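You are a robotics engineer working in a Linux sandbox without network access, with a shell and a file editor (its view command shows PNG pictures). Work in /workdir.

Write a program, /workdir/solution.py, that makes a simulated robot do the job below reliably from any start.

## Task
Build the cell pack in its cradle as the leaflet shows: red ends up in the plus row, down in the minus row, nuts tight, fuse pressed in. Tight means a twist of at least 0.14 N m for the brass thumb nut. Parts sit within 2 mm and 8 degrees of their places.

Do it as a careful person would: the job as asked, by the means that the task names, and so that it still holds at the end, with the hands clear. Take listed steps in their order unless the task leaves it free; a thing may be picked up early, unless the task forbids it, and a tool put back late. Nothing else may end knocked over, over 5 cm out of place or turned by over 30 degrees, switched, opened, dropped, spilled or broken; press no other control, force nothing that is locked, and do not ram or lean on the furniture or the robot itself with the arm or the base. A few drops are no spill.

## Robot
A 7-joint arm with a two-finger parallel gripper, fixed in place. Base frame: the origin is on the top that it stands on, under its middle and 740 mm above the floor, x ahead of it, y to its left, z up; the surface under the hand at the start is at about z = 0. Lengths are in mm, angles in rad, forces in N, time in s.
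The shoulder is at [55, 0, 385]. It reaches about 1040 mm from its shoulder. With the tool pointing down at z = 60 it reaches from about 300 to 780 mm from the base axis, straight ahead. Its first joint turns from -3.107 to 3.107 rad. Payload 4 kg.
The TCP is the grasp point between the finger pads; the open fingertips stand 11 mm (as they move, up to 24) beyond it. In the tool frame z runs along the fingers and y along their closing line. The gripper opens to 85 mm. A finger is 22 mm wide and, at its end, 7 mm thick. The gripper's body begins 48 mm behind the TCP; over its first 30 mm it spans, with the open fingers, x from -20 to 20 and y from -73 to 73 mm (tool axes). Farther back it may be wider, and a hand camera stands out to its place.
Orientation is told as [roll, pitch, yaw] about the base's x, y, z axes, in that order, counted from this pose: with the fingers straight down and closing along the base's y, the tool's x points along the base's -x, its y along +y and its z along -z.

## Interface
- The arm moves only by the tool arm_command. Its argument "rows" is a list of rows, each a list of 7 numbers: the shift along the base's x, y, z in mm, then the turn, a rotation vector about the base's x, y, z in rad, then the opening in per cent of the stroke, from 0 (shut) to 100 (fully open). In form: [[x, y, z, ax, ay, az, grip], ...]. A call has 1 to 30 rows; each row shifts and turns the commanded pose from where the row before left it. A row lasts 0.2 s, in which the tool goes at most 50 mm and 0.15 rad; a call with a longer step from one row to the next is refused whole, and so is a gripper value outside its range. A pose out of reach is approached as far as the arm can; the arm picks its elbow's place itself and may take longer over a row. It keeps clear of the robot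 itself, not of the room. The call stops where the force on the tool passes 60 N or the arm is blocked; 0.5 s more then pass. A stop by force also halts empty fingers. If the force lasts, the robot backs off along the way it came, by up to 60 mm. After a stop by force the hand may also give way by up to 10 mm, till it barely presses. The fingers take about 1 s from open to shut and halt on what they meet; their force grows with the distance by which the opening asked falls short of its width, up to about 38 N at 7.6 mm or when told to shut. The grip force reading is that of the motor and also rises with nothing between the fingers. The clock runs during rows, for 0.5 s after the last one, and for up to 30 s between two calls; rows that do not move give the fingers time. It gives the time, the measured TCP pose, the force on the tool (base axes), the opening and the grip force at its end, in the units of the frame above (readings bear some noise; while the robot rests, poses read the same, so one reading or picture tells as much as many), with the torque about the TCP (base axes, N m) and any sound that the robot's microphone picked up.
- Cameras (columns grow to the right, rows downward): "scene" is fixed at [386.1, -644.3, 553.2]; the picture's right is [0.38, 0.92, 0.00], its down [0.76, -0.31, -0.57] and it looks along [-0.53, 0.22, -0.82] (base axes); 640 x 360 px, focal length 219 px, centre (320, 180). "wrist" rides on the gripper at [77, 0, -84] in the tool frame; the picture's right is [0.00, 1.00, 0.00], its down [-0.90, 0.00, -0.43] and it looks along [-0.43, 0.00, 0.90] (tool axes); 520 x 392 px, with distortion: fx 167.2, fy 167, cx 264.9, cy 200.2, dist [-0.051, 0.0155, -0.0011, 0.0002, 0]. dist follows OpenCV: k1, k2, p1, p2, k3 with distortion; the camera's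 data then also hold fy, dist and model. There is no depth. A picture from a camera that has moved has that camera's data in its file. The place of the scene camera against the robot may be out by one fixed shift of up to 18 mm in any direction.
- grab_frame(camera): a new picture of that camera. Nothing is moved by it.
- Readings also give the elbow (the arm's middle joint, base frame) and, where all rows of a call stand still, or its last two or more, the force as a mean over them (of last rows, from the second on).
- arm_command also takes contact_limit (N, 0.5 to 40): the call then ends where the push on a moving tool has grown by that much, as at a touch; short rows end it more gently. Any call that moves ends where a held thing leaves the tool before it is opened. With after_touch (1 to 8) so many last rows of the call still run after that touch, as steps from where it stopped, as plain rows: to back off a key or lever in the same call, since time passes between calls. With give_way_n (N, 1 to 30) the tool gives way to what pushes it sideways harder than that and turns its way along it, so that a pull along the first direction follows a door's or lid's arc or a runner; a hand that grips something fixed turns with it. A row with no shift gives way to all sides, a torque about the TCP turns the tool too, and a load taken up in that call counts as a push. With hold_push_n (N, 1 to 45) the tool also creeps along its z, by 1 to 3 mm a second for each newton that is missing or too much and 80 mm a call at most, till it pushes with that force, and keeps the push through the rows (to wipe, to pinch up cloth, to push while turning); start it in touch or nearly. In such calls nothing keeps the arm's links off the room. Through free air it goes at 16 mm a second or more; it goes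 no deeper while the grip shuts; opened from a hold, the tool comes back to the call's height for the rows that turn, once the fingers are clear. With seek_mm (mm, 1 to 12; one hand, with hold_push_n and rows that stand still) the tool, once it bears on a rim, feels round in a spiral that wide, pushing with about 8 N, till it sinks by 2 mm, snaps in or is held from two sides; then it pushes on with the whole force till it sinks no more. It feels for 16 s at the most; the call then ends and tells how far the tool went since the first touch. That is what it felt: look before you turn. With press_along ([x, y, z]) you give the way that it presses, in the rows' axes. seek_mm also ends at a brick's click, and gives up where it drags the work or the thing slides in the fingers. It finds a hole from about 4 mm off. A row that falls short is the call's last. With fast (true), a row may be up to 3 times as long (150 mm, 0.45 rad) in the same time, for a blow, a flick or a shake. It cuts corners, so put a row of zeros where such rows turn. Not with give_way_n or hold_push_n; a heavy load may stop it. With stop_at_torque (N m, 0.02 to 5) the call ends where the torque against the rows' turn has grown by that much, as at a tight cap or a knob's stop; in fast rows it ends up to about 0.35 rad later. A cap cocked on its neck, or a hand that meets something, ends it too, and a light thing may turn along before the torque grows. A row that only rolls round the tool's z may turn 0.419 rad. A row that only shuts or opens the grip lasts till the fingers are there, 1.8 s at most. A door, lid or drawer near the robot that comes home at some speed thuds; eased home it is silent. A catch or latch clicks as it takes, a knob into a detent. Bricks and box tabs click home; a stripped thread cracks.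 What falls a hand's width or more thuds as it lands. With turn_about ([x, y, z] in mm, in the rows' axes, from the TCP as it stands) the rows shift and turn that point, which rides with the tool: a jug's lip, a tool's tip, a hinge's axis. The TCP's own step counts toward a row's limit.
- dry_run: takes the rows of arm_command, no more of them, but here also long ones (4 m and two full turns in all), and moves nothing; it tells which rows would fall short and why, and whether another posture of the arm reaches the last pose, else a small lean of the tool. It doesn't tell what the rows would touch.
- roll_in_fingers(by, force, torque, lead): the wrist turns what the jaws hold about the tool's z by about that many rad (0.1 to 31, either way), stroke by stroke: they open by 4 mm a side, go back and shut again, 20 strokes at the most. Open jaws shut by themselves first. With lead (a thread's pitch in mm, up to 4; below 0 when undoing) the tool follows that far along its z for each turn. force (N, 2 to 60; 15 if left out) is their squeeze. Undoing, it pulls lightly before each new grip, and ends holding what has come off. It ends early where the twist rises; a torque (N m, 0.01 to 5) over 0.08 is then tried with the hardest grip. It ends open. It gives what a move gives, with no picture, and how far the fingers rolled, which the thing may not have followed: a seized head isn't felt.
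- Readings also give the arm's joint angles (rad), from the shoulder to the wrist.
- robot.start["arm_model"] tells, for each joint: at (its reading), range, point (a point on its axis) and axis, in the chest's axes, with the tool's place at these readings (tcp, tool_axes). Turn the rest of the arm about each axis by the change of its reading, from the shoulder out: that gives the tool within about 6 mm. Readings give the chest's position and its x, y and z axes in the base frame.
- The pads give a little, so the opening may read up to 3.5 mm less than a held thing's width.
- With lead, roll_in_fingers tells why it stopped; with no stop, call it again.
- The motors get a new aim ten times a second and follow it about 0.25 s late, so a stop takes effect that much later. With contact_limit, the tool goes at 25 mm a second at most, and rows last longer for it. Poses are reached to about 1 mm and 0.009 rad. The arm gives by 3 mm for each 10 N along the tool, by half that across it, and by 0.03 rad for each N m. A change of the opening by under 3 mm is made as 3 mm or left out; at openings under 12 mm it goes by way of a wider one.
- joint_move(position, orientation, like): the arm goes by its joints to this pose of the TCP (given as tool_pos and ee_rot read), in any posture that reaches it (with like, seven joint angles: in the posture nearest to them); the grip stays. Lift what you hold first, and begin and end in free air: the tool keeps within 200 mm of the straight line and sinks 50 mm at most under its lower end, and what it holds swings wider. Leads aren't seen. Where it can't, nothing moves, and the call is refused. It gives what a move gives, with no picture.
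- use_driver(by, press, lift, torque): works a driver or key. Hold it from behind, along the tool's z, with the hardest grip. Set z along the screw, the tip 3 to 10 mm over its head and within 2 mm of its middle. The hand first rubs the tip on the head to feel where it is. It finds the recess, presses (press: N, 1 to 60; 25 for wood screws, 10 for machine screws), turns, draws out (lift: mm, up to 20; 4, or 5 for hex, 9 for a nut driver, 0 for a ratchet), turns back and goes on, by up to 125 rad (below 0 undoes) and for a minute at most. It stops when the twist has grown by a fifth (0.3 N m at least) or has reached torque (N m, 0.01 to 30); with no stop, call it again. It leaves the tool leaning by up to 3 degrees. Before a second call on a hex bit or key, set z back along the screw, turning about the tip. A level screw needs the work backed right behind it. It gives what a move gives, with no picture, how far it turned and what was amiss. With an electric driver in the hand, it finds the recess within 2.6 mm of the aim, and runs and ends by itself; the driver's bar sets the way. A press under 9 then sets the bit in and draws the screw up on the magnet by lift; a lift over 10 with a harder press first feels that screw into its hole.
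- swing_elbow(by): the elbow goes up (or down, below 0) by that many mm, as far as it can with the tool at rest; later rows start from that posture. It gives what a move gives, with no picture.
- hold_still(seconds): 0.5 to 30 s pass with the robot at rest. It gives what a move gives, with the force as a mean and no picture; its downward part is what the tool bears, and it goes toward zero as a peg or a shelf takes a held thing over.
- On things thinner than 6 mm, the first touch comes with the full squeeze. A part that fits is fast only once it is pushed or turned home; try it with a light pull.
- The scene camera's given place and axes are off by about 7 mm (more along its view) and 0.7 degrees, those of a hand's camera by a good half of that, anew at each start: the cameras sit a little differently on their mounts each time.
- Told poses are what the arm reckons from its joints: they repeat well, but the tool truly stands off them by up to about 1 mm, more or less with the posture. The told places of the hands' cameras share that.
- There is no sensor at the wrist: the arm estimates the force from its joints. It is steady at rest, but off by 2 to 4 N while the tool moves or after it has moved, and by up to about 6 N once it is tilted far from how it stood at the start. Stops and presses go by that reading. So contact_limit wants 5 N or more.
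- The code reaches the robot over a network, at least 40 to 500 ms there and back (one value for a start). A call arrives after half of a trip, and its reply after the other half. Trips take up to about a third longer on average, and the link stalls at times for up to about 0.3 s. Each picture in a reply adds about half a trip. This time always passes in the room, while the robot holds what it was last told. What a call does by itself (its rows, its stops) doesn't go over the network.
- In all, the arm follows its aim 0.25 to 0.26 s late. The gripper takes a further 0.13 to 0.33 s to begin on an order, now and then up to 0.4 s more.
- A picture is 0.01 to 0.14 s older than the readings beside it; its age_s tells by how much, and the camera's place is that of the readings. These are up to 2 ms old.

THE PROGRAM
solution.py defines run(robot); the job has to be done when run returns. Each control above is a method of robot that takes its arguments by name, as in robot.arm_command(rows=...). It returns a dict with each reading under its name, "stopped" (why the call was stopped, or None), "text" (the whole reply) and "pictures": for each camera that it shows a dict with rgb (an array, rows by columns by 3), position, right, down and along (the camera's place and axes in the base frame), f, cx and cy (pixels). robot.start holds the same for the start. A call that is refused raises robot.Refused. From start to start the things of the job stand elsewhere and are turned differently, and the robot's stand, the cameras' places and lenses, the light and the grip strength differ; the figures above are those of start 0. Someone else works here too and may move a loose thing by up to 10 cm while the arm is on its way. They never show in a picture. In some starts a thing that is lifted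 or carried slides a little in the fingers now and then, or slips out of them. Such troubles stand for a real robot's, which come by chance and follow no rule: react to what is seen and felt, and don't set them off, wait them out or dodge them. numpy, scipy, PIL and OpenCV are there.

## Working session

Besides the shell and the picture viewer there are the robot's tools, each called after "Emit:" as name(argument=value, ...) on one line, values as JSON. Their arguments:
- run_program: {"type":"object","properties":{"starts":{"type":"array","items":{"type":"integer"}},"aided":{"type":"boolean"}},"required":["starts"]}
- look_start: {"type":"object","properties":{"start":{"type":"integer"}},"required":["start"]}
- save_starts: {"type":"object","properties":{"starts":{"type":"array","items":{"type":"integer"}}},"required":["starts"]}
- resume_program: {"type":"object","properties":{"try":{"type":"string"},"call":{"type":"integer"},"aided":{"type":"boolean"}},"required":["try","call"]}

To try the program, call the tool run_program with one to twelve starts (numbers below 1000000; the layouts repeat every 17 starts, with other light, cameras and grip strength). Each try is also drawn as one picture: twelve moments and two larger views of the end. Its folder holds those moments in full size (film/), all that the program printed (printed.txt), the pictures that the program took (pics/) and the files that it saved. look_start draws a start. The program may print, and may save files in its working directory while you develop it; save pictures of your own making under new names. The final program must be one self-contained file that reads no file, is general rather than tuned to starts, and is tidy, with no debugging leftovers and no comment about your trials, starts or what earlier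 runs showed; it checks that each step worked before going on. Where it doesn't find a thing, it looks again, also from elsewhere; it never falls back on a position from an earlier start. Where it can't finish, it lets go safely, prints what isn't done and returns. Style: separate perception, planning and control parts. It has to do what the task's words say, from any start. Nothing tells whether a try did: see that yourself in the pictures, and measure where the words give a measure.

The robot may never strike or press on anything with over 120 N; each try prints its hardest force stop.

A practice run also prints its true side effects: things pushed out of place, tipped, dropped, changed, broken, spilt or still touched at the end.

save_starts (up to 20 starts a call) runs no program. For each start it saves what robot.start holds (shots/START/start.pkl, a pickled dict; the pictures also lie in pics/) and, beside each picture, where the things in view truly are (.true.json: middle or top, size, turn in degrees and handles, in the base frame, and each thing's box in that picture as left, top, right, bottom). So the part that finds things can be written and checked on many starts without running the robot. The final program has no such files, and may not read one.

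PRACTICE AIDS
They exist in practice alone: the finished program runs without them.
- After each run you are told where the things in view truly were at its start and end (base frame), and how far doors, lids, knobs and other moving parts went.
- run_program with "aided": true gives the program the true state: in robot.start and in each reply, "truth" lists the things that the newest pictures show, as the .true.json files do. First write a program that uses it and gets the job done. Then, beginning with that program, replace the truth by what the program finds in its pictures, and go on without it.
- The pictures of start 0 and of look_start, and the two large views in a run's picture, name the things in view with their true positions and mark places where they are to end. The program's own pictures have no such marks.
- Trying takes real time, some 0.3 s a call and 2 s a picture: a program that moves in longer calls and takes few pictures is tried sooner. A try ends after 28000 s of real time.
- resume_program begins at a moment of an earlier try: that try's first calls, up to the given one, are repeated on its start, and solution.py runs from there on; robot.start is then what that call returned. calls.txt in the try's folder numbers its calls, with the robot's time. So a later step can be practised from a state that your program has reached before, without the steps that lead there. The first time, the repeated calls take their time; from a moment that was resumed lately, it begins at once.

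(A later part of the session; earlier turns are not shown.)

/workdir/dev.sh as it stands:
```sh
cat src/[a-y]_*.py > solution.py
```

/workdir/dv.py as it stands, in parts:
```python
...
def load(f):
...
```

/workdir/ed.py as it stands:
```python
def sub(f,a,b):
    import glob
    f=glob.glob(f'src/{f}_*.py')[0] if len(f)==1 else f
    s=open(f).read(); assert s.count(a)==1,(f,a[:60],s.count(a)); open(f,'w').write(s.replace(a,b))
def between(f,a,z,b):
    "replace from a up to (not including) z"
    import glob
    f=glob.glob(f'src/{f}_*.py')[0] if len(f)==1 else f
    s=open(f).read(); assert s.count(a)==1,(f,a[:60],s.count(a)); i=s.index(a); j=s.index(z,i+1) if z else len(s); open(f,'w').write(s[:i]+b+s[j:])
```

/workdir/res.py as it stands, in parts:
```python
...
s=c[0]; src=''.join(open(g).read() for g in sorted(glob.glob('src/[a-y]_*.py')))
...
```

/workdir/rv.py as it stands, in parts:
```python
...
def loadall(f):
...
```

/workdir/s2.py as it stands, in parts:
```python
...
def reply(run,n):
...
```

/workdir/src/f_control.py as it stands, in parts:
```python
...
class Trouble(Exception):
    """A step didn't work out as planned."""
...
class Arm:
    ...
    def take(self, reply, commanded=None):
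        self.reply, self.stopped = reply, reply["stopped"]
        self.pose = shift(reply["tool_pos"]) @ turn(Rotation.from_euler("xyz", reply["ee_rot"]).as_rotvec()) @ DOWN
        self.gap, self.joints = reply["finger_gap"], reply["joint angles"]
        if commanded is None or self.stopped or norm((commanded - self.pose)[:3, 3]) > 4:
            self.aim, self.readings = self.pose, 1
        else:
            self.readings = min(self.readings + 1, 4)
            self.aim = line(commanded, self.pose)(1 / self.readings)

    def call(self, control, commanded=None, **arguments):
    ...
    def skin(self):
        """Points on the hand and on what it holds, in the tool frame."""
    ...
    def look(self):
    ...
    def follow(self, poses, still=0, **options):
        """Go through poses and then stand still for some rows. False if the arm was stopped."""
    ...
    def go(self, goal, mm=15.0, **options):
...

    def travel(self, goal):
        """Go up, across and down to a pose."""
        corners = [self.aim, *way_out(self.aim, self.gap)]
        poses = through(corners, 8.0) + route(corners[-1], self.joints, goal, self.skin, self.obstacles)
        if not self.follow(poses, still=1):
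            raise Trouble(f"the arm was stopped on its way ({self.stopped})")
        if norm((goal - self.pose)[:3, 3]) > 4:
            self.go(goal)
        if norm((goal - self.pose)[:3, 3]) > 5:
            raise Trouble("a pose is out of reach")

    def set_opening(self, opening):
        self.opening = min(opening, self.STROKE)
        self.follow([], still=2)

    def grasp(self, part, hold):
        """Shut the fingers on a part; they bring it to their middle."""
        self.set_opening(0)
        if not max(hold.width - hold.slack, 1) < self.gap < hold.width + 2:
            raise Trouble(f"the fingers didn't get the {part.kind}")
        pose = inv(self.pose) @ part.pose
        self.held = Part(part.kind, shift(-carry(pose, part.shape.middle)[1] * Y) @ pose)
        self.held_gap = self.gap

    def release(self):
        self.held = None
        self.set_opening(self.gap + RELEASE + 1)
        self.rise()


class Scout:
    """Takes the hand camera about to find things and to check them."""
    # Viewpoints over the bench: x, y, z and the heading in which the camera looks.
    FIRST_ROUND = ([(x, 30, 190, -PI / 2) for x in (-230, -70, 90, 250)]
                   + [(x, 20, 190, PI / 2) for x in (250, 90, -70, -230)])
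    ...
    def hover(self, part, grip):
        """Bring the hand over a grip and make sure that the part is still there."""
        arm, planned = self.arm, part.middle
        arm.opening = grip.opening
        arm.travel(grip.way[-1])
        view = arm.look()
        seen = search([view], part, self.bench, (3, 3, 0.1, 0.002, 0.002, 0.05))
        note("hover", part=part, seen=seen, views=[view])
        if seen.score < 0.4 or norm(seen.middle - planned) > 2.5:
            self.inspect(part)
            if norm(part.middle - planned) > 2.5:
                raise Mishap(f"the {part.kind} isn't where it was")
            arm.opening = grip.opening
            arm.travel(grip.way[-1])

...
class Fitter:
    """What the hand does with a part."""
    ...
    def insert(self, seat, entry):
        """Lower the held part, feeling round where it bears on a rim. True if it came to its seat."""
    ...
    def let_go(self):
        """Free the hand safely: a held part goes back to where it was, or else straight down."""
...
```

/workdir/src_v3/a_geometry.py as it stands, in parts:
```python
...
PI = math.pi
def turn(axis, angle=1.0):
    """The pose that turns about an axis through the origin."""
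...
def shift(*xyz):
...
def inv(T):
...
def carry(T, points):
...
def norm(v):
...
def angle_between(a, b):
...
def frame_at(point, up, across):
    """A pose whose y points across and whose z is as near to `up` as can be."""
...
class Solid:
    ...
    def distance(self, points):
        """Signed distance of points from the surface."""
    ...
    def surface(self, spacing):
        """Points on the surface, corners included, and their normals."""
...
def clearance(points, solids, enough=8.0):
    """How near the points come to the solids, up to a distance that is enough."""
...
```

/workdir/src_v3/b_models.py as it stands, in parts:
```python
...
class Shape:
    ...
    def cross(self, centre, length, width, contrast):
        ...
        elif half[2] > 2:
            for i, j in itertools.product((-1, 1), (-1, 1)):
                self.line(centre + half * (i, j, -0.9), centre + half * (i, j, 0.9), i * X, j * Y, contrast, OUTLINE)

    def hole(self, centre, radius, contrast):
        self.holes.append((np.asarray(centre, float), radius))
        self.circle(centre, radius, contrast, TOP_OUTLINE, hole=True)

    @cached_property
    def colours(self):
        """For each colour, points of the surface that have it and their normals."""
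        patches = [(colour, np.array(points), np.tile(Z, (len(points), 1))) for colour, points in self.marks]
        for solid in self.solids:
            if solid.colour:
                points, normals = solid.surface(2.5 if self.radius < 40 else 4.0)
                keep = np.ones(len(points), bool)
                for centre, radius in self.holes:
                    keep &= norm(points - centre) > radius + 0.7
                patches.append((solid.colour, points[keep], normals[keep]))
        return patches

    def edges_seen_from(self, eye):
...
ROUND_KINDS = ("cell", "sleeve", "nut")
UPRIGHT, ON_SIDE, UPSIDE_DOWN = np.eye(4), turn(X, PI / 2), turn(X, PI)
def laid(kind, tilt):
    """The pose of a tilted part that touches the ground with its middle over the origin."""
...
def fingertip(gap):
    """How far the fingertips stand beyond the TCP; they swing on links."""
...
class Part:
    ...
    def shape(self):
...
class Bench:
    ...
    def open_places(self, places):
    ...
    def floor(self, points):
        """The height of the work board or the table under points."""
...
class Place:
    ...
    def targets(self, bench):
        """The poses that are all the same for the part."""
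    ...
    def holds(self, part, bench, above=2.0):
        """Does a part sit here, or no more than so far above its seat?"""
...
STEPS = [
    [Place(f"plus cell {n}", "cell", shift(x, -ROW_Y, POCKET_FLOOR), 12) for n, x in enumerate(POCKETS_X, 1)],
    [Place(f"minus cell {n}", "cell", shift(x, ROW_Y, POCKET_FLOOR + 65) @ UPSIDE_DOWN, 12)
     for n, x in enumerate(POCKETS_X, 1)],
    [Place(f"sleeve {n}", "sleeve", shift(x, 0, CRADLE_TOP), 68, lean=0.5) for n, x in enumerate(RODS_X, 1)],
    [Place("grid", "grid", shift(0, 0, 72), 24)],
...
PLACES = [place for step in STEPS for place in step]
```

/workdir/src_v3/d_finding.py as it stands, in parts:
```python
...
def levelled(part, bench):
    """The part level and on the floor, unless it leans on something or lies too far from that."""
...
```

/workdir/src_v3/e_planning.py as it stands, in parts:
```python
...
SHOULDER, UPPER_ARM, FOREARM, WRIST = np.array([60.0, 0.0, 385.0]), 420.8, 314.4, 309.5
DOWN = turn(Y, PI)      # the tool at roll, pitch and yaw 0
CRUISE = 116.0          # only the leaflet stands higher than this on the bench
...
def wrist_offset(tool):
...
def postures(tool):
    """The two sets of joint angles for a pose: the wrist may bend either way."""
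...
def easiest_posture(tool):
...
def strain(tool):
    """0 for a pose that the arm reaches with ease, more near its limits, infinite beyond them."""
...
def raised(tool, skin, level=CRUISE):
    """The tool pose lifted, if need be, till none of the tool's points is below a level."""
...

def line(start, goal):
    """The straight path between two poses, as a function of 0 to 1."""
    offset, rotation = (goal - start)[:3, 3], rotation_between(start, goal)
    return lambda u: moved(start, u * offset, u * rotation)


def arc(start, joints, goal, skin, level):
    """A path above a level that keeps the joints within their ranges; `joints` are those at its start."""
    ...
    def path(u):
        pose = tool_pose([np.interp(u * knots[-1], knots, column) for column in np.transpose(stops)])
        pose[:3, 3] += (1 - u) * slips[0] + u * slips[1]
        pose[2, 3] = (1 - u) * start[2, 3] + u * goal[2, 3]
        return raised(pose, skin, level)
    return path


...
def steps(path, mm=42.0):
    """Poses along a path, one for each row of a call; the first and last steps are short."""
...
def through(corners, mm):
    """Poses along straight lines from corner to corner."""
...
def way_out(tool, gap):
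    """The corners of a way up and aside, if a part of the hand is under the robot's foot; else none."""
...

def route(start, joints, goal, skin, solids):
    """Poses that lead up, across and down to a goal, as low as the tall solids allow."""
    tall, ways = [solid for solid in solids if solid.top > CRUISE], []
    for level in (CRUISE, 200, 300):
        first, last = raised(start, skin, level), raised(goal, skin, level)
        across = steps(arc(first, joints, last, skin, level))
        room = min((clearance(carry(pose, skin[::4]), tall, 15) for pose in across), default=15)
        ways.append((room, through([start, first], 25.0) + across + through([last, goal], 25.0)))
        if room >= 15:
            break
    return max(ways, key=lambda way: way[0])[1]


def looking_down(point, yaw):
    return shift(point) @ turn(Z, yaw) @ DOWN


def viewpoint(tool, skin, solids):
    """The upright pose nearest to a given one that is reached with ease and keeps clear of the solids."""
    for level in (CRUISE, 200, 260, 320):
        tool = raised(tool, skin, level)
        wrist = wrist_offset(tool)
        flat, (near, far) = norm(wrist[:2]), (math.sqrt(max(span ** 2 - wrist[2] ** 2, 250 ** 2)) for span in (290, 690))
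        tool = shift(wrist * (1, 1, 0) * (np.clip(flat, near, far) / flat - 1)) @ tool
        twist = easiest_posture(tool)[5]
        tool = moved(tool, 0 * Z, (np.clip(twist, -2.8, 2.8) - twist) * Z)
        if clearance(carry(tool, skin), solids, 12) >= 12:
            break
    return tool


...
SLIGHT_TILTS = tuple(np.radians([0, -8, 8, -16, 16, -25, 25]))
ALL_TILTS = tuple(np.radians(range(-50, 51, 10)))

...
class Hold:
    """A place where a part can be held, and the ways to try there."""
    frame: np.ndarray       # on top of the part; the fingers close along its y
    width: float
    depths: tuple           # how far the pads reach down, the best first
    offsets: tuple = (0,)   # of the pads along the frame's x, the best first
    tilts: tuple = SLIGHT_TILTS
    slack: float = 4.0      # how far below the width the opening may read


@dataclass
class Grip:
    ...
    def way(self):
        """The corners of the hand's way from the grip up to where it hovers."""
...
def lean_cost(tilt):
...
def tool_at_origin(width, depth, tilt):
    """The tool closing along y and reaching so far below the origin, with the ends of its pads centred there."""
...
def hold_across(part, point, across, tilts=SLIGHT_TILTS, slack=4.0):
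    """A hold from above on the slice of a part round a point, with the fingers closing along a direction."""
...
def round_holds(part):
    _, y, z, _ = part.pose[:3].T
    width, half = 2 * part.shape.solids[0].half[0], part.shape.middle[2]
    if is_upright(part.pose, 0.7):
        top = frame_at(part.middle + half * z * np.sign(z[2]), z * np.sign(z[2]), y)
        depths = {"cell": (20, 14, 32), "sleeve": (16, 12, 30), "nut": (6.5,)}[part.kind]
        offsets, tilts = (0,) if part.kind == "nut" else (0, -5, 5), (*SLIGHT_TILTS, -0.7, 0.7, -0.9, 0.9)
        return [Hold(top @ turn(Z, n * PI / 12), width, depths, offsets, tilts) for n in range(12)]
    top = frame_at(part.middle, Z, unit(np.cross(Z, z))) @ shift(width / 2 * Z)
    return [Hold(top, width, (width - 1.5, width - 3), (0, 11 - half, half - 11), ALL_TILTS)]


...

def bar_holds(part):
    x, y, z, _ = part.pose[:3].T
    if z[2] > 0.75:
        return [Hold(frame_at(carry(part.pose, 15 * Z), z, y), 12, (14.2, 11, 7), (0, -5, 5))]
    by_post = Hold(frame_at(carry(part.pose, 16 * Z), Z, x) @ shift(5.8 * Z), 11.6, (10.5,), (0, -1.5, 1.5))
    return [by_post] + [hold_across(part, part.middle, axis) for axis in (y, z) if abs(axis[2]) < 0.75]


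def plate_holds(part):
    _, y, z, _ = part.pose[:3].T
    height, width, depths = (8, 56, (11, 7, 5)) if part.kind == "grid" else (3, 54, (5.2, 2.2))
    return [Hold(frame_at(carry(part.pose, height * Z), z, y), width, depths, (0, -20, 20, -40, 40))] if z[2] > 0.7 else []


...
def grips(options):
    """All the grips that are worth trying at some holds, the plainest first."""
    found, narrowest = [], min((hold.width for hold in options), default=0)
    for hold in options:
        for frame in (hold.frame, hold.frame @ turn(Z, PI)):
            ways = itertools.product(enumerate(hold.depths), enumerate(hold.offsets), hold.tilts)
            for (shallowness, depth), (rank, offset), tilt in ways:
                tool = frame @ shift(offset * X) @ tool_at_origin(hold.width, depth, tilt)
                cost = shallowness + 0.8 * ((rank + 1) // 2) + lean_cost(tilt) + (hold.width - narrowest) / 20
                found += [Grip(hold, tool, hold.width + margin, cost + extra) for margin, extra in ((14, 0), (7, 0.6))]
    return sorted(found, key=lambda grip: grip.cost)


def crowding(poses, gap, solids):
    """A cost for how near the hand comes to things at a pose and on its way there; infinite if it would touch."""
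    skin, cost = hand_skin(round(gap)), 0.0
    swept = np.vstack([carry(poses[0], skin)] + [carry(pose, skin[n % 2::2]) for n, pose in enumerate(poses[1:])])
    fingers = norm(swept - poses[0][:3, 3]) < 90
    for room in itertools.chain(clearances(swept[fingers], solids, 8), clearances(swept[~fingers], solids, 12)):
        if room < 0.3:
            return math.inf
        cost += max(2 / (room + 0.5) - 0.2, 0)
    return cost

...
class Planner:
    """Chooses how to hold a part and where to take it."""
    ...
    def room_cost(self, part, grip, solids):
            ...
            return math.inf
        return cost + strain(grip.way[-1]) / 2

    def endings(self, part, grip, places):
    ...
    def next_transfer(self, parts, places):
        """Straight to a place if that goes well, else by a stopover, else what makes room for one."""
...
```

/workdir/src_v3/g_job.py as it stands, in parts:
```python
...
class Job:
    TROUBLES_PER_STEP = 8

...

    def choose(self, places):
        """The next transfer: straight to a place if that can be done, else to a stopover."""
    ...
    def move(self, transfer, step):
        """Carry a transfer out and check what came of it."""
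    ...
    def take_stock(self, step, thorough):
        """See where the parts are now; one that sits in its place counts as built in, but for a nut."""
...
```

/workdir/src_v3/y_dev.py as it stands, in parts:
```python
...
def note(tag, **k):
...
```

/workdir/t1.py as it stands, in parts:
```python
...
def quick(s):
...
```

```bash
cd /workdir && cat > p.py <<'E'
from ed import *
sub('e','''def line(start, goal):''','''def within_reach(tool, near=0.0, far=724.0):
    """The tool pose shifted, if need be, till the wrist is neither too near the shoulder nor too far from it."""
    wrist = wrist_offset(tool)
    least, most = (math.sqrt(max(span ** 2 - wrist[2] ** 2, min(span, 250) ** 2)) for span in (near, far))
    return shift(wrist * (1, 1, 0) * (np.clip(norm(wrist[:2]), least, most) / norm(wrist[:2]) - 1)) @ tool


def elbow_drop(tool, elbow):
    """How far the elbow is under the highest place that it can have for a pose."""
    return SHOULDER[2] + UPPER_ARM * math.cos(postures(tool)[0][1]) - elbow[2]


def line(start, goal):''')
sub('e','''        return raised(pose, skin, level)
    return path
''','''        return within_reach(raised(pose, skin, level))
    return path
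''')
between('e','def route(','def looking_down','''def route(start, joints, goal, skin, solids):
    """Poses that lead up, across and down to a goal, as low as the tall solids allow."""
    tall, ways = [solid for solid in solids if solid.top > CRUISE], []
    out, home = raised(start, skin), raised(goal, skin)
    for level in (CRUISE, 200, 300):
        first, last = (within_reach(raised(pose, skin, level)) for pose in (start, goal))
        across = steps(arc(first, joints, last, skin, level))
        room = min((clearance(carry(pose, skin[::4]), tall, 15) for pose in across), default=15)
        ways.append((room, through([start, out, first], 25.0) + across + through([last, home, goal], 25.0)))
        if room >= 15:
            break
    return max(ways, key=lambda way: way[0])[1]


def aloft(tool, skin):
    """A pose over a given one, so high that the hand can swing about there."""
    return within_reach(raised(tool, skin, 335), 330, 690)


def joints_towards(start, goal):
    """The seven joint angles at a start from which a straight way leads to the easiest posture at a goal."""
    angles = easiest_posture(goal)
    for pose in steps(line(goal, start), 15.0):
        angles = min(postures(pose), key=lambda other, last=angles: norm(other - last))
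    return np.insert(angles, 2, 0.0)


''')
between('e','''        tool = raised(tool, skin, level)
        wrist = wrist_offset(tool)''','''        twist = easiest_posture(tool)[5]''','''        tool = within_reach(raised(tool, skin, level), 290, 690)
''')
sub('f','''        self.reply, self.stopped = reply, reply["stopped"]
''','''        self.fell_short = reply.get("out of reach, approached as far as the arm can")
        self.reply, self.stopped = reply, reply["stopped"] or self.fell_short
''')
between('f','    def travel(self','    def set_opening','''    def travel(self, goal):
        """Go up, across and down to a pose."""
        corners = [self.aim, *way_out(self.aim, self.gap)]
        self.follow(through(corners, 8.0) + route(corners[-1], self.joints, goal, self.skin, self.obstacles), still=1)
        if self.fell_short or not self.stopped and abs(self.joints[6] - easiest_posture(goal)[5]) > 2:
            self.unwind(goal)
        if self.stopped:
            raise Trouble(f"the arm was stopped on its way ({self.stopped})")
        if norm((goal - self.pose)[:3, 3]) > 4:
            self.go(goal)

    def unwind(self, goal):
        """Go to a pose by the joints, high above the bench, so that the wrist gets the posture that was planned."""
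        note("unwind", arm=self)
        self.raise_elbow()
        self.follow(through([self.aim, raised(self.aim, self.skin), aloft(self.aim, self.skin)], 25.0))
        if carry(self.pose, self.skin)[:, 2].min() < 300:
            raise Trouble("the arm can't get to its next pose")
        over, home = aloft(goal, self.skin), raised(goal, self.skin)
        angles = Rotation.from_matrix((over @ inv(DOWN))[:3, :3]).as_euler("xyz")
        self.call(self.robot.joint_move, position=over[:3, 3].tolist(), orientation=angles.tolist(),
                  like=joints_towards(over, home).tolist())
        note("jointmove", arm=self, goal=over)
        if not self.stopped:
            self.follow(through([self.aim, home, goal], 25.0), still=1)

    def raise_elbow(self):
        """The elbow strays sideways as the hand turns, which leaves the wrist less freedom."""
        drop = elbow_drop(self.pose, self.reply["elbow"])
        if drop > 25:
            self.call(self.robot.swing_elbow, self.aim, by=drop)
            note(f"elbow {drop:.0f} -> {elbow_drop(self.pose, self.reply['elbow']):.0f} {self.joints}", arm=self, goal=self.aim)

''')
sub('f','''        arm.opening = grip.opening
        arm.travel(grip.way[-1])
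        view = arm.look()''','''        arm.opening = grip.opening
        arm.raise_elbow()
        arm.travel(grip.way[-1])
        view = arm.look()''')
between('e','def bar_holds','def plate_holds','''def bar_holds(part):
    x, y, z, _ = part.pose[:3].T
    if z[2] > 0.75:
        top = frame_at(carry(part.pose, 15 * Z), z, y)
        by_post = [Hold(top @ turn(Z, n * PI / 6), 11.6, (11, 7), (0, -5, 5), WIDE_TILTS, penalty=2) for n in range(1, 6)]
        return [Hold(top, 12, (14.2, 11, 7), (0, -5, 5)), *by_post]
    by_post = Hold(frame_at(carry(part.pose, 16 * Z), Z, x) @ shift(5.8 * Z), 11.6, (10.5,), (0, -1.5, 1.5))
    return [by_post] + [hold_across(part, part.middle, axis) for axis in (y, z) if abs(axis[2]) < 0.75]


''')
sub('e','''ALL_TILTS =''','''WIDE_TILTS = (*SLIGHT_TILTS, -0.7, 0.7, -0.9, 0.9)
ALL_TILTS =''')
sub('e','''        offsets, tilts = (0,) if part.kind == "nut" else (0, -5, 5), (*SLIGHT_TILTS, -0.7, 0.7, -0.9, 0.9)
        return [Hold(top @ turn(Z, n * PI / 12), width, depths, offsets, tilts) for n in range(12)]''','''        offsets = (0,) if part.kind == "nut" else (0, -5, 5)
        return [Hold(top @ turn(Z, n * PI / 12), width, depths, offsets, WIDE_TILTS) for n in range(12)]''')
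sub('e','''    slack: float = 4.0      # how far below the width the opening may read
''','''    slack: float = 4.0      # how far below the width the opening may read
    penalty: float = 0.0
''')
sub('e','''                cost = shallowness + 0.8 * ((rank + 1) // 2) + lean_cost(tilt) + (hold.width - narrowest) / 20
''','''                cost = hold.penalty + shallowness + 0.8 * ((rank + 1) // 2) + lean_cost(tilt)
                cost += (hold.width - narrowest) / 20
''')
sub('e','''def crowding(poses''','''def purchase(part, grip):
    """How long a stretch of the part both pads bear on."""
    points = carry(inv(grip.tool) @ part.pose, part.shape.fine_skin)
    tip = fingertip(grip.hold.width)
    points = points[(np.abs(points[:, 0]) < 10.5) & (np.abs(points[:, 2] - tip + 19) < 18.5)]
    sides = [points[side * points[:, 1] > grip.hold.width / 2 - 0.6] for side in (-1, 1)]
    return min(norm(np.ptp(side, axis=0)) if len(side) else 0.0 for side in sides)


def crowding(poses''')
sub('b','''    @cached_property
    def colours(self):''','''    @cached_property
    def fine_skin(self):
        return np.vstack([solid.surface(1.5)[0] for solid in self.solids])

    @cached_property
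    def colours(self):''')
between('g','    TROUBLES_PER_STEP','    def choose','''    MOVES_PER_STEP, FAULTS_PER_STEP = 40, 8

    def __init__(self, arm, scout, bench):
        self.scout, self.bench = scout, bench
        self.planner, self.fitter = Planner(bench), Fitter(arm, bench)

    def do_step(self, step):
        """Fill the places of one step of the leaflet."""
        troubles = []
        for _ in range(self.MOVES_PER_STEP):
            if not self.bench.open_places(step):
                return
            note("checkpoint", job=self, name=self.bench.open_places(step)[0].name)
            try:
                self.move(self.choose(self.bench.open_places(step)), step)
            except Trouble as trouble:
                note("trouble", trouble=trouble, arm=self.scout.arm)
                troubles.append(trouble)
                if sum(not isinstance(other, Mishap) for other in troubles) > self.FAULTS_PER_STEP:
                    raise
                print(f"Looking again: {trouble}.")
                self.fitter.let_go()
                self.take_stock(step, thorough=len(troubles) % 3 == 0)
        raise Trouble(f"no way was found to bring the {step[0].kind} to its place")

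''')
E
python p.py && cat > t15.py <<'E'
from ov import *
np.set_printoptions(linewidth=200)
for kind,tilt in [('plus bar',UPRIGHT),('plus bar',ON_SIDE),('plus bar',UPSIDE_DOWN),('nut',UPRIGHT),('nut',ON_SIDE),('fuse',UPRIGHT),('fuse',ON_SIDE),('cell',ON_SIDE),('sleeve',ON_SIDE),('cell',UPRIGHT),('sleeve',UPRIGHT),('grid',UPRIGHT),('board',UPRIGHT)]:
    p=Part(kind,laid(kind,tilt)); print(kind,tilt[:3,2].round())
    for h in holds(p)[:1 if kind in ROUND_KINDS else 3]:
        for d in h.depths:
          print('  w',h.width,'d',d,' | '.join(' '.join('%2.0f'%purchase(p,Grip(h,h.frame@shift(o*X)@tool_at_origin(h.width,d,t),0,0)) for t in sorted(h.tilts)) for o in h.offsets[:2]))
E
python t15.py
```

```text
plus bar [0. 0. 1.]
  w 12 d 14.2 15 16 17 24 17 17 15 | 18 20 21 24 17 14 14
  w 12 d 11  9  9 10  9 10  9  9 |  7  8  9  9 10 11 11
  w 12 d 7  7  6  6  7  6  6  6 |  4  5  6  7  7  7  6
  w 11.6 d 11 11 11  9  9 10  9 10  9  9 11 11 |  9  8  7  8  9  9 10 11 11  9  8
  w 11.6 d 7  8  7  6  6  6  7  6  6  6  8  7 |  4  4  4  5  6  7  7  7  6  5  4
  w 11.6 d 11 11 11  9  9 10  9 10  9  9 11 11 |  9  8  7  8  9  9 10 11 11  9  8
  w 11.6 d 7  8  7  6  6  6  7  6  6  6  7  7 |  4  4  4  5  6  7  7  7  6  4  4
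plus bar [ 0. -1.  0.]
  w 11.6 d 10.5  8  9  9  9 11 11  5 |  9 10 10 11 49 50 50
  w 15.0 d 10.8 14 14 14 15 14 14 13
  w 15.0 d 7.2 10 11 12 13 12 12 10
  w 15.0 d 3.6  4  6  7  9  7  7  4
plus bar [ 0. -0. -1.]
  w 11.6 d 10.5 52 52 52 51 52 52 52 | 52 52 52 51 52 52 52
  w 12.0 d 13.5 25 24 23 23 23 24 24
  w 12.0 d 9.0 21 22 22 21 22 22 21
  w 12.0 d 4.5  9 14 20 20 20 14  9
nut [0. 0. 1.]
  w 20.0 d 6.5  8  8  8  8  8  8  8  8  8  8  8
nut [ 0. -1.  0.]
  w 20.0 d 18.5 14 14 14 13 12 11 12 13 14 14 14 | 11 11 11 11 11 10 12 13 12 11 11
  w 20.0 d 17.0 13 13 13 13 12 11 12 13 13 13 13 | 10 10 10 11 11 10 12 12 11 10 10
fuse [0. 0. 1.]
  w 19.0 d 16.7 17 17 16 16 15 13 15 16 16 17 17
  w 19.0 d 11.1 12 12 12 11 11 12 11 11 12 12 12
  w 19.0 d 5.6  7  7  8  7  7  7  7  7  8  7  7
  w 5.2 d 16.7 25 25 26 26 26 22 26 26 26 25 25
  w 5.2 d 11.1 20 20 21 22 22 22 22 22 21 20 20
  w 5.2 d 5.6  8  8 11 15 19 20 19 15 11  8  8
fuse [ 0. -1.  0.]
  w 19.0 d 4.8  8  7  7  9 12 13 13 10  8  8  7 |  8  8  8 11 13 13 13 11  8  8  8
  w 19.0 d 4.8  6  7  7 10 13 13 11  8  7  6  7
  w 18.5 d 4.8  0  0  1  3 11 14 11  3  1  0  0 |  3  3  3  2  4 10  9  5  4  3  3
cell [ 0. -1.  0.]
  w 18.0 d 16.5 18 18 20 22 22 20 22 22 20 18 18 | 17 17 19 23 22 20 22 22 21 17 17
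  w 18.0 d 15.0 14 15 16 21 21 20 22 21 16 14 15 | 14 14 16 22 22 20 22 20 16 14 14
sleeve [ 0. -1.  0.]
  w 13.0 d 11.5 12 12 13 19 21 21 21 19 13 12 12 | 12 12 15 19 22 20 22 19 15 12 12
  w 13.0 d 10.0  9  9 11 14 20 20 20 14 11  9  9 |  9  9 11 15 21 20 21 15 11  9  9
cell [0. 0. 1.]
  w 18.0 d 20 21 21 20 19 19 19 19 19 20 21 21 | 20 18 17 18 18 19 19 20 20 20 18
  w 18.0 d 14 15 15 14 14 13 14 14 14 14 15 15 | 14 12 12 12 12 14 14 15 14 14 12
  w 18.0 d 32 30 32 31 31 31 31 31 31 31 31 30 | 25 25 27 28 30 31 31 32 32 32 29
sleeve [0. 0. 1.]
  w 13.0 d 16 17 17 15 15 15 15 15 15 15 17 17 | 16 14 13 14 15 15 16 17 17 16 13
  w 13.0 d 12 13 13 11 11 12 11 12 11 11 13 13 | 11 10 10 10 11 11 12 13 13 11 10
  w 13.0 d 30 29 30 29 29 29 30 29 29 29 30 29 | 24 23 25 27 28 30 29 30 31 29 27
grid [0. 0. 1.]
  w 56 d 11 23 23 23 22 23 23 23 | 23 23 23 21 23 23 23
  w 56 d 7 16 21 21 22 21 21 16 | 15 21 22 20 22 22 15
  w 56 d 5 10 16 21 21 21 16 10 | 11 16 20 20 20 15 10
board [0. 0. 1.]
  w 54 d 5.2 11 16 20 21 20 16 11 | 11 16 20 20 21 16 11
  w 54 d 2.2  3  4  9 21  9  4  3 |  4  4 11 19 11  4  3
```

```bash
cd /workdir && cat > p.py <<'E'
from ed import *
sub('e','''        return cost + strain(grip.way[-1]) / 2
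''','''        if grip.hold.slack < math.inf:
            cost += 4 * max(7 - purchase(part, grip), 0) ** 2 / 9
        return cost + strain(grip.way[-1]) / 2
''')
E
python p.py; python res.py 021_start37 "plus cell 1" "plus cell 3"; python - <<'E'
import pickle
from rv import loadall
print([(s['name'],s['call']) for s in loadall('runs/021_start37/states.pkl')])
print([(s['name'],s['call']) for s in loadall('runs/021_start46/states.pkl')][-16:])
E
```

```text
call 28
[('plus cell 1', 28), ('plus cell 1', 63), ('plus cell 1', 81), ('plus cell 1', 109), ('plus cell 1', 154), ('plus cell 1', 179), ('plus cell 1', 216), ('plus cell 1', 270), ('plus cell 1', 300), ('plus cell 1', 312), ('plus cell 2', 324), ('plus cell 4', 336), ('minus cell 1', 348), ('minus cell 2', 360), ('minus cell 2', 372), ('minus cell 2', 394), ('minus cell 2', 411), ('minus cell 2', 429), ('minus cell 2', 450), ('minus cell 2', 475), ('sleeve 1', 487), ('sleeve 2', 500), ('grid', 513), ('plus bar', 532), ('minus bar', 550), ('board', 568), ('nut 1', 586), ('nut 1', 607), ('fuse', 628)]
[('sleeve 1', 146), ('sleeve 2', 159), ('grid', 172), ('grid', 201), ('plus bar', 220), ('plus bar', 248), ('plus bar', 276), ('minus bar', 294), ('minus bar', 322), ('minus bar', 360), ('minus bar', 405), ('minus bar', 443), ('minus bar', 473), ('minus bar', 513), ('minus bar', 536), ('minus bar', 560)]
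```

```bash
cd /workdir && sh dev.sh && cat > tmc.py <<'E'
# Monte Carlo of the planner on fallen parts: tmc.py SEED0 N
from ov import *
import pickle
def desc(tr):
    if not tr: return 'NONE'
    a=np.degrees([angle_between(tr.grip.tool[:3,2],-Z),angle_between(tr.release[:3,2],-Z)])
    return '%s%s %.0f(%d/%d)'%('go' if tr.place.name else 'clear' if tr.grip.hold.slack>9 else 'stop',' '+tr.part.kind,tr.cost,*a.round())
RESTS_={'cell':[ON_SIDE,ON_SIDE,ON_SIDE,UPRIGHT],'sleeve':[ON_SIDE],'grid':[UPRIGHT],'plus bar':[UPRIGHT,ON_SIDE],'minus bar':[UPRIGHT,ON_SIDE],'board':[UPRIGHT],'nut':[UPRIGHT,UPRIGHT,ON_SIDE],'fuse':[ON_SIDE]}
def case(seed):
    rng=np.random.default_rng(seed); s=int(rng.integers(17)); b=quick(s)[2]
    loose=[Part(*p) for p in pickle.load(open(f'v/parts{s}.pkl','rb'))]; k=int(rng.integers(17))
    for pl in PLACES[:k+1]:
        c=sorted([p for p in loose if p.kind==pl.kind],key=lambda p:-p.pose[2,2]*pl.pose[2,2]); src=c[0]; loose.remove(src)
        if pl is not PLACES[k]: b.built[pl.name]=Part(pl.kind,pl.targets(b)[0])
    b.loose=[levelled(p,b) for p in loose]; kind=pl.kind; tilt=RESTS_[kind][rng.integers(len(RESTS_[kind]))]
    solids=b.solids()
    while 1:
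        u=rng.uniform(); c=(1-u)*src.middle+u*carry(b.pose,pl.pose[:3,3])+rng.normal(0,25,3); c[2]=b.floor(c[None])[0]
        p=Part(kind,shift(c)@turn(Z,rng.uniform(0,7))@laid(kind,tilt))
        if clearance(p.skin+.5*Z,solids)>0.3 and np.ptp(b.floor(p.skin))==0 and all(s_.distance(p.middle)>0 for s_ in solids): break
    if kind in ('cell','sleeve') and tilt is ON_SIDE and rng.uniform()<.5:   # rolls till it meets something
        d=np.cross(Z,p.pose[:3,2])*rng.choice([-1,1])
        for _ in range(60):
            q=Part(kind,shift(d)@p.pose)
            if clearance(q.skin+.5*Z,solids)<0.3 or np.ptp(b.floor(np.vstack([q.skin,p.skin])))>0: break
            p=q
    b.loose.append(p); step=[st for st in STEPS if pl in st][0]
    return b,p,b.open_places(step),s
if __name__=='__main__':
    a,n=map(int,sys.argv[1:3])
    for seed in (range(a,a+n) if len(sys.argv)==3 else map(int,sys.argv[3:])):
        b,p,places,s=case(seed); t=time.time(); tr=Planner(b).next_transfer([p],places)
        print(seed,s,p.kind,'at',carry(inv(b.pose),p.middle).round(),'axis',(b.pose[:3,:3].T@p.pose[:3,p.shape.long_axis]).round(1),'z',p.pose[2,2].round(),desc(tr),'%.0fs'%(time.time()-t),flush=True)
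E
(OMP_NUM_THREADS=1 nohup python tmc.py 0 300 > v/mc.txt 2>&1 &) ; sleep 45; cat v/mc.txt
```

```text
0 14 grid at [-27. 171.  16.] axis [1. 0. 0.] z 1.0 go grid 2(0/0) 0s
1 8 sleeve at [118. -30.  16.] axis [-0.  1.  0.] z 0.0 NONE 3s
2 14 cell at [114.  24.  19.] axis [0.8 0.6 0. ] z 0.0 stop cell 15(0/0) 30s
3 13 cell at [-240.  147.   19.] axis [-0.5  0.9  0. ] z 0.0 go cell 7(50/40) 1s
4 12 fuse at [88. 36. 13.] axis [-0.9  0.5  0. ] z 0.0 go fuse 9(30/60) 2s
5 11 board at [84. 95. 16.] axis [-0.1 -1.   0. ] z 1.0 go board 3(8/8) 1s
6 7 sleeve at [237. -26.  16.] axis [0.2 1.  0. ] z 0.0 stop sleeve 10(20/70) 3s
7 16 grid at [-33.  71.  16.] axis [1.  0.1 0. ] z 1.0 clear plus bar 2(0/0) 2s
```

Emit:
run_program(starts=[35,38,37,46])

```text
start 35: the program ran to its end; ended at 1090 s after 342 calls; force stops 0; side effects: none; picture: runs/022_start35/film.png
truly, at the start (base frame, mm): pack cell middle [164.0, -196.0, 43.0], turned -132.0 degrees; pack cell middle [251.0, -194.0, 43.0], turned -90.0 degrees; pack cell middle [209.0, -236.0, 43.0], turned -90.0 degrees; pack cell middle [266.0, -160.0, 43.0], turned 59.0 degrees; pack cell middle [209.0, -524.0, 43.0], turned -90.0 degrees; pack cell middle [233.0, -678.0, 43.0], turned -53.0 degrees; pack cell middle [170.0, -370.0, 43.0], turned -87.0 degrees; pack cell middle [251.0, -566.0, 43.0], turned -90.0 degrees; spacer sleeve middle [125.0, -239.0, 22.0], turned 124.0 degrees; bus bar middle [301.0, -274.0, 18.0], turned 180.0 degrees; spacer sleeve middle [283.0, -577.0, 32.0], turned 64.0 degrees; bus bar middle [329.0, -170.0, 25.0], turned -91.0 degrees; cell grid middle [416.0, -339.0, 20.0], turned -88.0 degrees; protection board middle [385.0, -555.0, 23.0], turned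 -95.0 degrees; brass thumb nut middle [315.0, -540.0, 15.0], turned -90.0 degrees; brass thumb nut middle [315.0, -595.0, 15.0], turned -90.0 degrees
truly, at the end (base frame, mm): pack cell middle [241.0, -346.0, 49.0], turned 36.0 degrees; spacer sleeve middle [256.0, -322.0, 50.0], turned 49.0 degrees; cell grid middle [255.0, -380.0, 78.0], turned -91.0 degrees; protection board middle [255.0, -380.0, 90.0], turned -90.0 degrees; cell holder middle [255.0, -380.0, 53.0], turned -90.0 degrees; cell pack work board middle [305.0, -380.0, 13.0], turned -90.0 degrees; cell pack leaflet middle [582.0, -430.0, 133.0], turned -90.0 degrees
Looking again: the cell slipped out of the fingers.
Looking again: the fingers didn't get the fuse.
The cell pack is built.

start 38: the program ran to its end; ended at 1055 s after 321 calls; force stops 0; side effects: none; picture: runs/022_start38/film.png
truly, at the start (base frame, mm): pack cell middle [278.0, 199.0, 43.0], turned -125.0 degrees; pack cell middle [194.0, 251.0, 43.0], turned 0.0 degrees; pack cell middle [236.0, 209.0, 43.0], turned 0.0 degrees; pack cell middle [114.0, 268.0, 43.0], turned -172.0 degrees; pack cell middle [524.0, 209.0, 43.0], turned 0.0 degrees; pack cell middle [699.0, 231.0, 43.0], turned -104.0 degrees; pack cell middle [450.0, 194.0, 43.0], turned -2.0 degrees; pack cell middle [566.0, 251.0, 43.0], turned 0.0 degrees; spacer sleeve middle [340.0, 132.0, 22.0], turned -98.0 degrees; bus bar middle [204.0, 426.0, 18.0], turned -170.0 degrees; spacer sleeve middle [655.0, 229.0, 32.0], turned 98.0 degrees; bus bar middle [179.0, 339.0, 23.0], turned 21.0 degrees; cell grid middle [375.0, 375.0, 23.0], turned 3.0 degrees; protection board middle [555.0, 385.0, 23.0], turned -5.0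 degrees; brass thumb nut middle [454.0, 441.0, 15.0], turned 24.0 degrees; brass thumb nut middle [595.0, 315.0, 15.0], turned 0.0 degrees
truly, at the end (base frame, mm): pack cell middle [369.0, 270.0, 49.0], turned -59.0 degrees; pack cell middle [416.0, 270.0, 49.0], turned -59.0 degrees; pack cell middle [347.0, 271.0, 49.0], turned -30.0 degrees; pack cell middle [392.0, 270.0, 49.0], turned -33.0 degrees; spacer sleeve middle [438.0, 255.0, 50.0], turned -111.0 degrees; bus bar middle [381.0, 240.0, 89.0], turned 179.0 degrees; spacer sleeve middle [322.0, 256.0, 50.0], turned 79.0 degrees; bus bar middle [381.0, 270.0, 89.0], turned -1.0 degrees; cell grid middle [381.0, 255.0, 78.0], turned -1.0 degrees; protection board middle [381.0, 255.0, 90.0], turned -1.0 degrees; brass thumb nut middle [322.0, 256.0, 92.0], turned -71.0 degrees; brass thumb nut middle [438.0, 254.0, 92.0], turned -68.0 degrees; blade fuse middle [381.0, 255.0, 98.0], turned -1.0 degrees; cell holder middle [380.0, 255.0, 53.0], turned -1.0 degrees; cell pack work board middle [380.0, 305.0, 13.0], turned 0.0 degrees; cell pack leaflet middle [288.0, 571.0, 133.0], turned 1.0 degrees
Looking again: the fingers didn't get the fuse.
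The cell pack is built.

start 37: the program ran to its end; ended at 3989 s after 2028 calls; force stops 0; side effects: none; picture: runs/022_start37/film.png
truly, at the start (base frame, mm): pack cell middle [235.0, 161.0, 43.0], turned -120.0 degrees; pack cell middle [144.0, 251.0, 43.0], turned 0.0 degrees; pack cell middle [186.0, 209.0, 43.0], turned 0.0 degrees; pack cell middle [60.0, 286.0, 43.0], turned 68.0 degrees; pack cell middle [474.0, 209.0, 43.0], turned 0.0 degrees; pack cell middle [750.0, 209.0, 9.0], turned 94.0 degrees; pack cell middle [304.0, 197.0, 43.0], turned 74.0 degrees; pack cell middle [516.0, 251.0, 43.0], turned 0.0 degrees; spacer sleeve middle [85.0, 220.0, 32.0], turned 0.0 degrees; bus bar middle [155.0, 300.0, 18.0], turned 24.0 degrees; spacer sleeve middle [618.0, 187.0, 32.0], turned -67.0 degrees; bus bar middle [170.0, 444.0, 18.0], turned -167.0 degrees; cell grid middle [324.0, 388.0, 23.0], turned -20.0 degrees; protection board middle [505.0, 385.0, 23.0], turned -5.0 degrees; brass thumb nut middle [354.0, 440.0, 15.0], turned 118.0 degrees; brass thumb nut middle [483.0, 309.0, 15.0], turned -131.0 degrees
truly, at the end (base frame, mm): pack cell middle [365.0, 240.0, 49.0], turned 14.0 degrees; pack cell middle [319.0, 270.0, 49.0], turned -70.0 degrees; pack cell middle [365.0, 270.0, 49.0], turned 123.0 degrees; pack cell middle [319.0, 240.0, 49.0], turned -22.0 degrees; pack cell middle [297.0, 270.0, 49.0], turned -30.0 degrees; pack cell middle [296.0, 240.0, 49.0], turned -33.0 degrees; pack cell middle [342.0, 240.0, 49.0], turned 30.0 degrees; pack cell middle [343.0, 270.0, 49.0], turned -36.0 degrees; bus bar middle [155.0, 300.0, 18.0], turned 24.0 degrees; bus bar middle [170.0, 444.0, 18.0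], turned -167.0 degrees; cell grid middle [331.0, 255.0, 78.0], turned 0.0 degrees; protection board middle [505.0, 385.0, 23.0], turned -5.0 degrees; brass thumb nut middle [354.0, 440.0, 15.0], turned 118.0 degrees; brass thumb nut middle [483.0, 309.0, 15.0], turned -131.0 degrees; cell holder middle [331.0, 255.0, 53.0], turned 0.0 degrees; cell pack work board middle [330.0, 305.0, 13.0], turned 0.0 degrees
Looking again: the grid slipped out of the fingers.
Looking again: the grid isn't where it was.
Looking again: the grid isn't where it was.
Looking again: the grid isn't where it was.
Looking again: the grid isn't where it was.
Looking again: the fingers didn't get the grid.
Looking again: the grid isn't where it was.
Looking again: the grid isn't where it was.
Looking again: the grid isn't where it was.
Looking again: the grid isn't where it was.
Looking again: no grid is seen where the fingers can get at it.
Looking again: the grid isn't where it was.
Looking again: the grid isn't where it was.
Looking again: the grid isn't where it was.
Looking again: the grid isn't where it was.
Looking again: the grid isn't where it was.
Looking again: the grid isn't where it was.
Looking again: the fingers didn't get the grid.
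Looking again: the grid isn't where it was.
Looking again: the grid isn't where it was.
Looking again: the grid isn't where it was.
Looking again: the grid isn't where it was.
Looking again: the grid isn't where it was.
Looking again: the grid isn't where it was.
Looking again: the grid isn't where it was.
Looking again: the grid isn't where it was.
Looking again: the grid isn't where it was.
Looking again: the grid isn't where it was.
Looking again: the grid isn't where it was.
Looking again: the grid isn't where it was.
Looking again: the fingers didn't get the grid.
Looking again: the grid isn't where it was.
Looking again: the grid isn't where it was.
Looking again: the grid isn't where it was.
Looking again: the grid isn't where it was.
Looking again: the grid isn't where it was.
Looking again: the grid isn't where it was.
Looking again: the grid isn't where it was.
Looking again: the fingers didn't get the grid.
Looking again: the grid isn't where it was.
Stopped: no way was found to bring the grid to its place. Not done: grid, plus bar, minus bar, board, nut 1, nut 2, fuse.

start 46: the program ran to its end; ended at 999 s after 501 calls; force stops 0; side effects: none; picture: runs/022_start46/film.png
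truly, at the start (base frame, mm): pack cell middle [342.0, 130.0, 33.0], turned -166.0 degrees; pack cell middle [194.0, 251.0, 43.0], turned 0.0 degrees; pack cell middle [236.0, 209.0, 43.0], turned 0.0 degrees; pack cell middle [236.0, 251.0, 43.0], turned 0.0 degrees; pack cell middle [524.0, 209.0, 43.0], turned 0.0 degrees; pack cell middle [688.0, 172.0, 43.0], turned 123.0 degrees; pack cell middle [415.0, 138.0, 33.0], turned -144.0 degrees; pack cell middle [566.0, 251.0, 43.0], turned 0.0 degrees; spacer sleeve middle [256.0, 156.0, 32.0], turned 154.0 degrees; bus bar middle [221.0, 355.0, 18.0], turned -177.0 degrees; spacer sleeve middle [599.0, 125.0, 22.0], turned -74.0 degrees; bus bar middle [240.0, 427.0, 18.0], turned 37.0 degrees; cell grid middle [375.0, 430.0, 16.0], turned 178.0 degrees; protection board middle [555.0, 385.0, 23.0], turned -5.0 degrees; brass thumb nut middle [528.0, 301.0, 15.0], turned -97.0 degrees; brass thumb nut middle [576.0, 321.0, 15.0], turned 108.0 degrees
truly, at the end (base frame, mm): pack cell middle [392.0, 240.0, 49.0], turned 169.0 degrees; pack cell middle [369.0, 270.0, 49.0], turned -58.0 degrees; pack cell middle [415.0, 270.0, 49.0], turned -46.0 degrees; pack cell middle [369.0, 240.0, 49.0], turned -44.0 degrees; pack cell middle [392.0, 270.0, 49.0], turned -33.0 degrees; pack cell middle [415.0, 240.0, 49.0], turned 102.0 degrees; pack cell middle [346.0, 240.0, 49.0], turned -167.0 degrees; pack cell middle [346.0, 271.0, 49.0], turned -31.0 degrees; spacer sleeve middle [438.0, 255.0, 50.0], turned 121.0 degrees; bus bar middle [381.0, 240.0, 89.0], turned 180.0 degrees; spacer sleeve middle [322.0, 256.0, 50.0], turned -90.0 degrees; bus bar middle [381.0, 270.0, 89.0], turned 0.0 degrees; cell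 grid middle [381.0, 255.0, 78.0], turned 180.0 degrees; protection board middle [422.0, 306.0, 25.0], turned -1.0 degrees; brass thumb nut middle [281.0, 326.0, 15.0], turned -157.0 degrees; brass thumb nut middle [576.0, 321.0, 15.0], turned 108.0 degrees
Looking again: the board slipped out of the fingers.
Looking again: no board is seen where the fingers can get at it.
Looking again: no board is seen where the fingers can get at it.
Looking again: no board is seen where the fingers can get at it.
Looking again: no board is seen where the fingers can get at it.
Looking again: no board is seen where the fingers can get at it.
Looking again: no board is seen where the fingers can get at it.
Looking again: no board is seen where the fingers can get at it.
Looking again: no board is seen where the fingers can get at it.
Stopped: no board is seen where the fingers can get at it. Not done: board, nut 1, nut 2, fuse.
```

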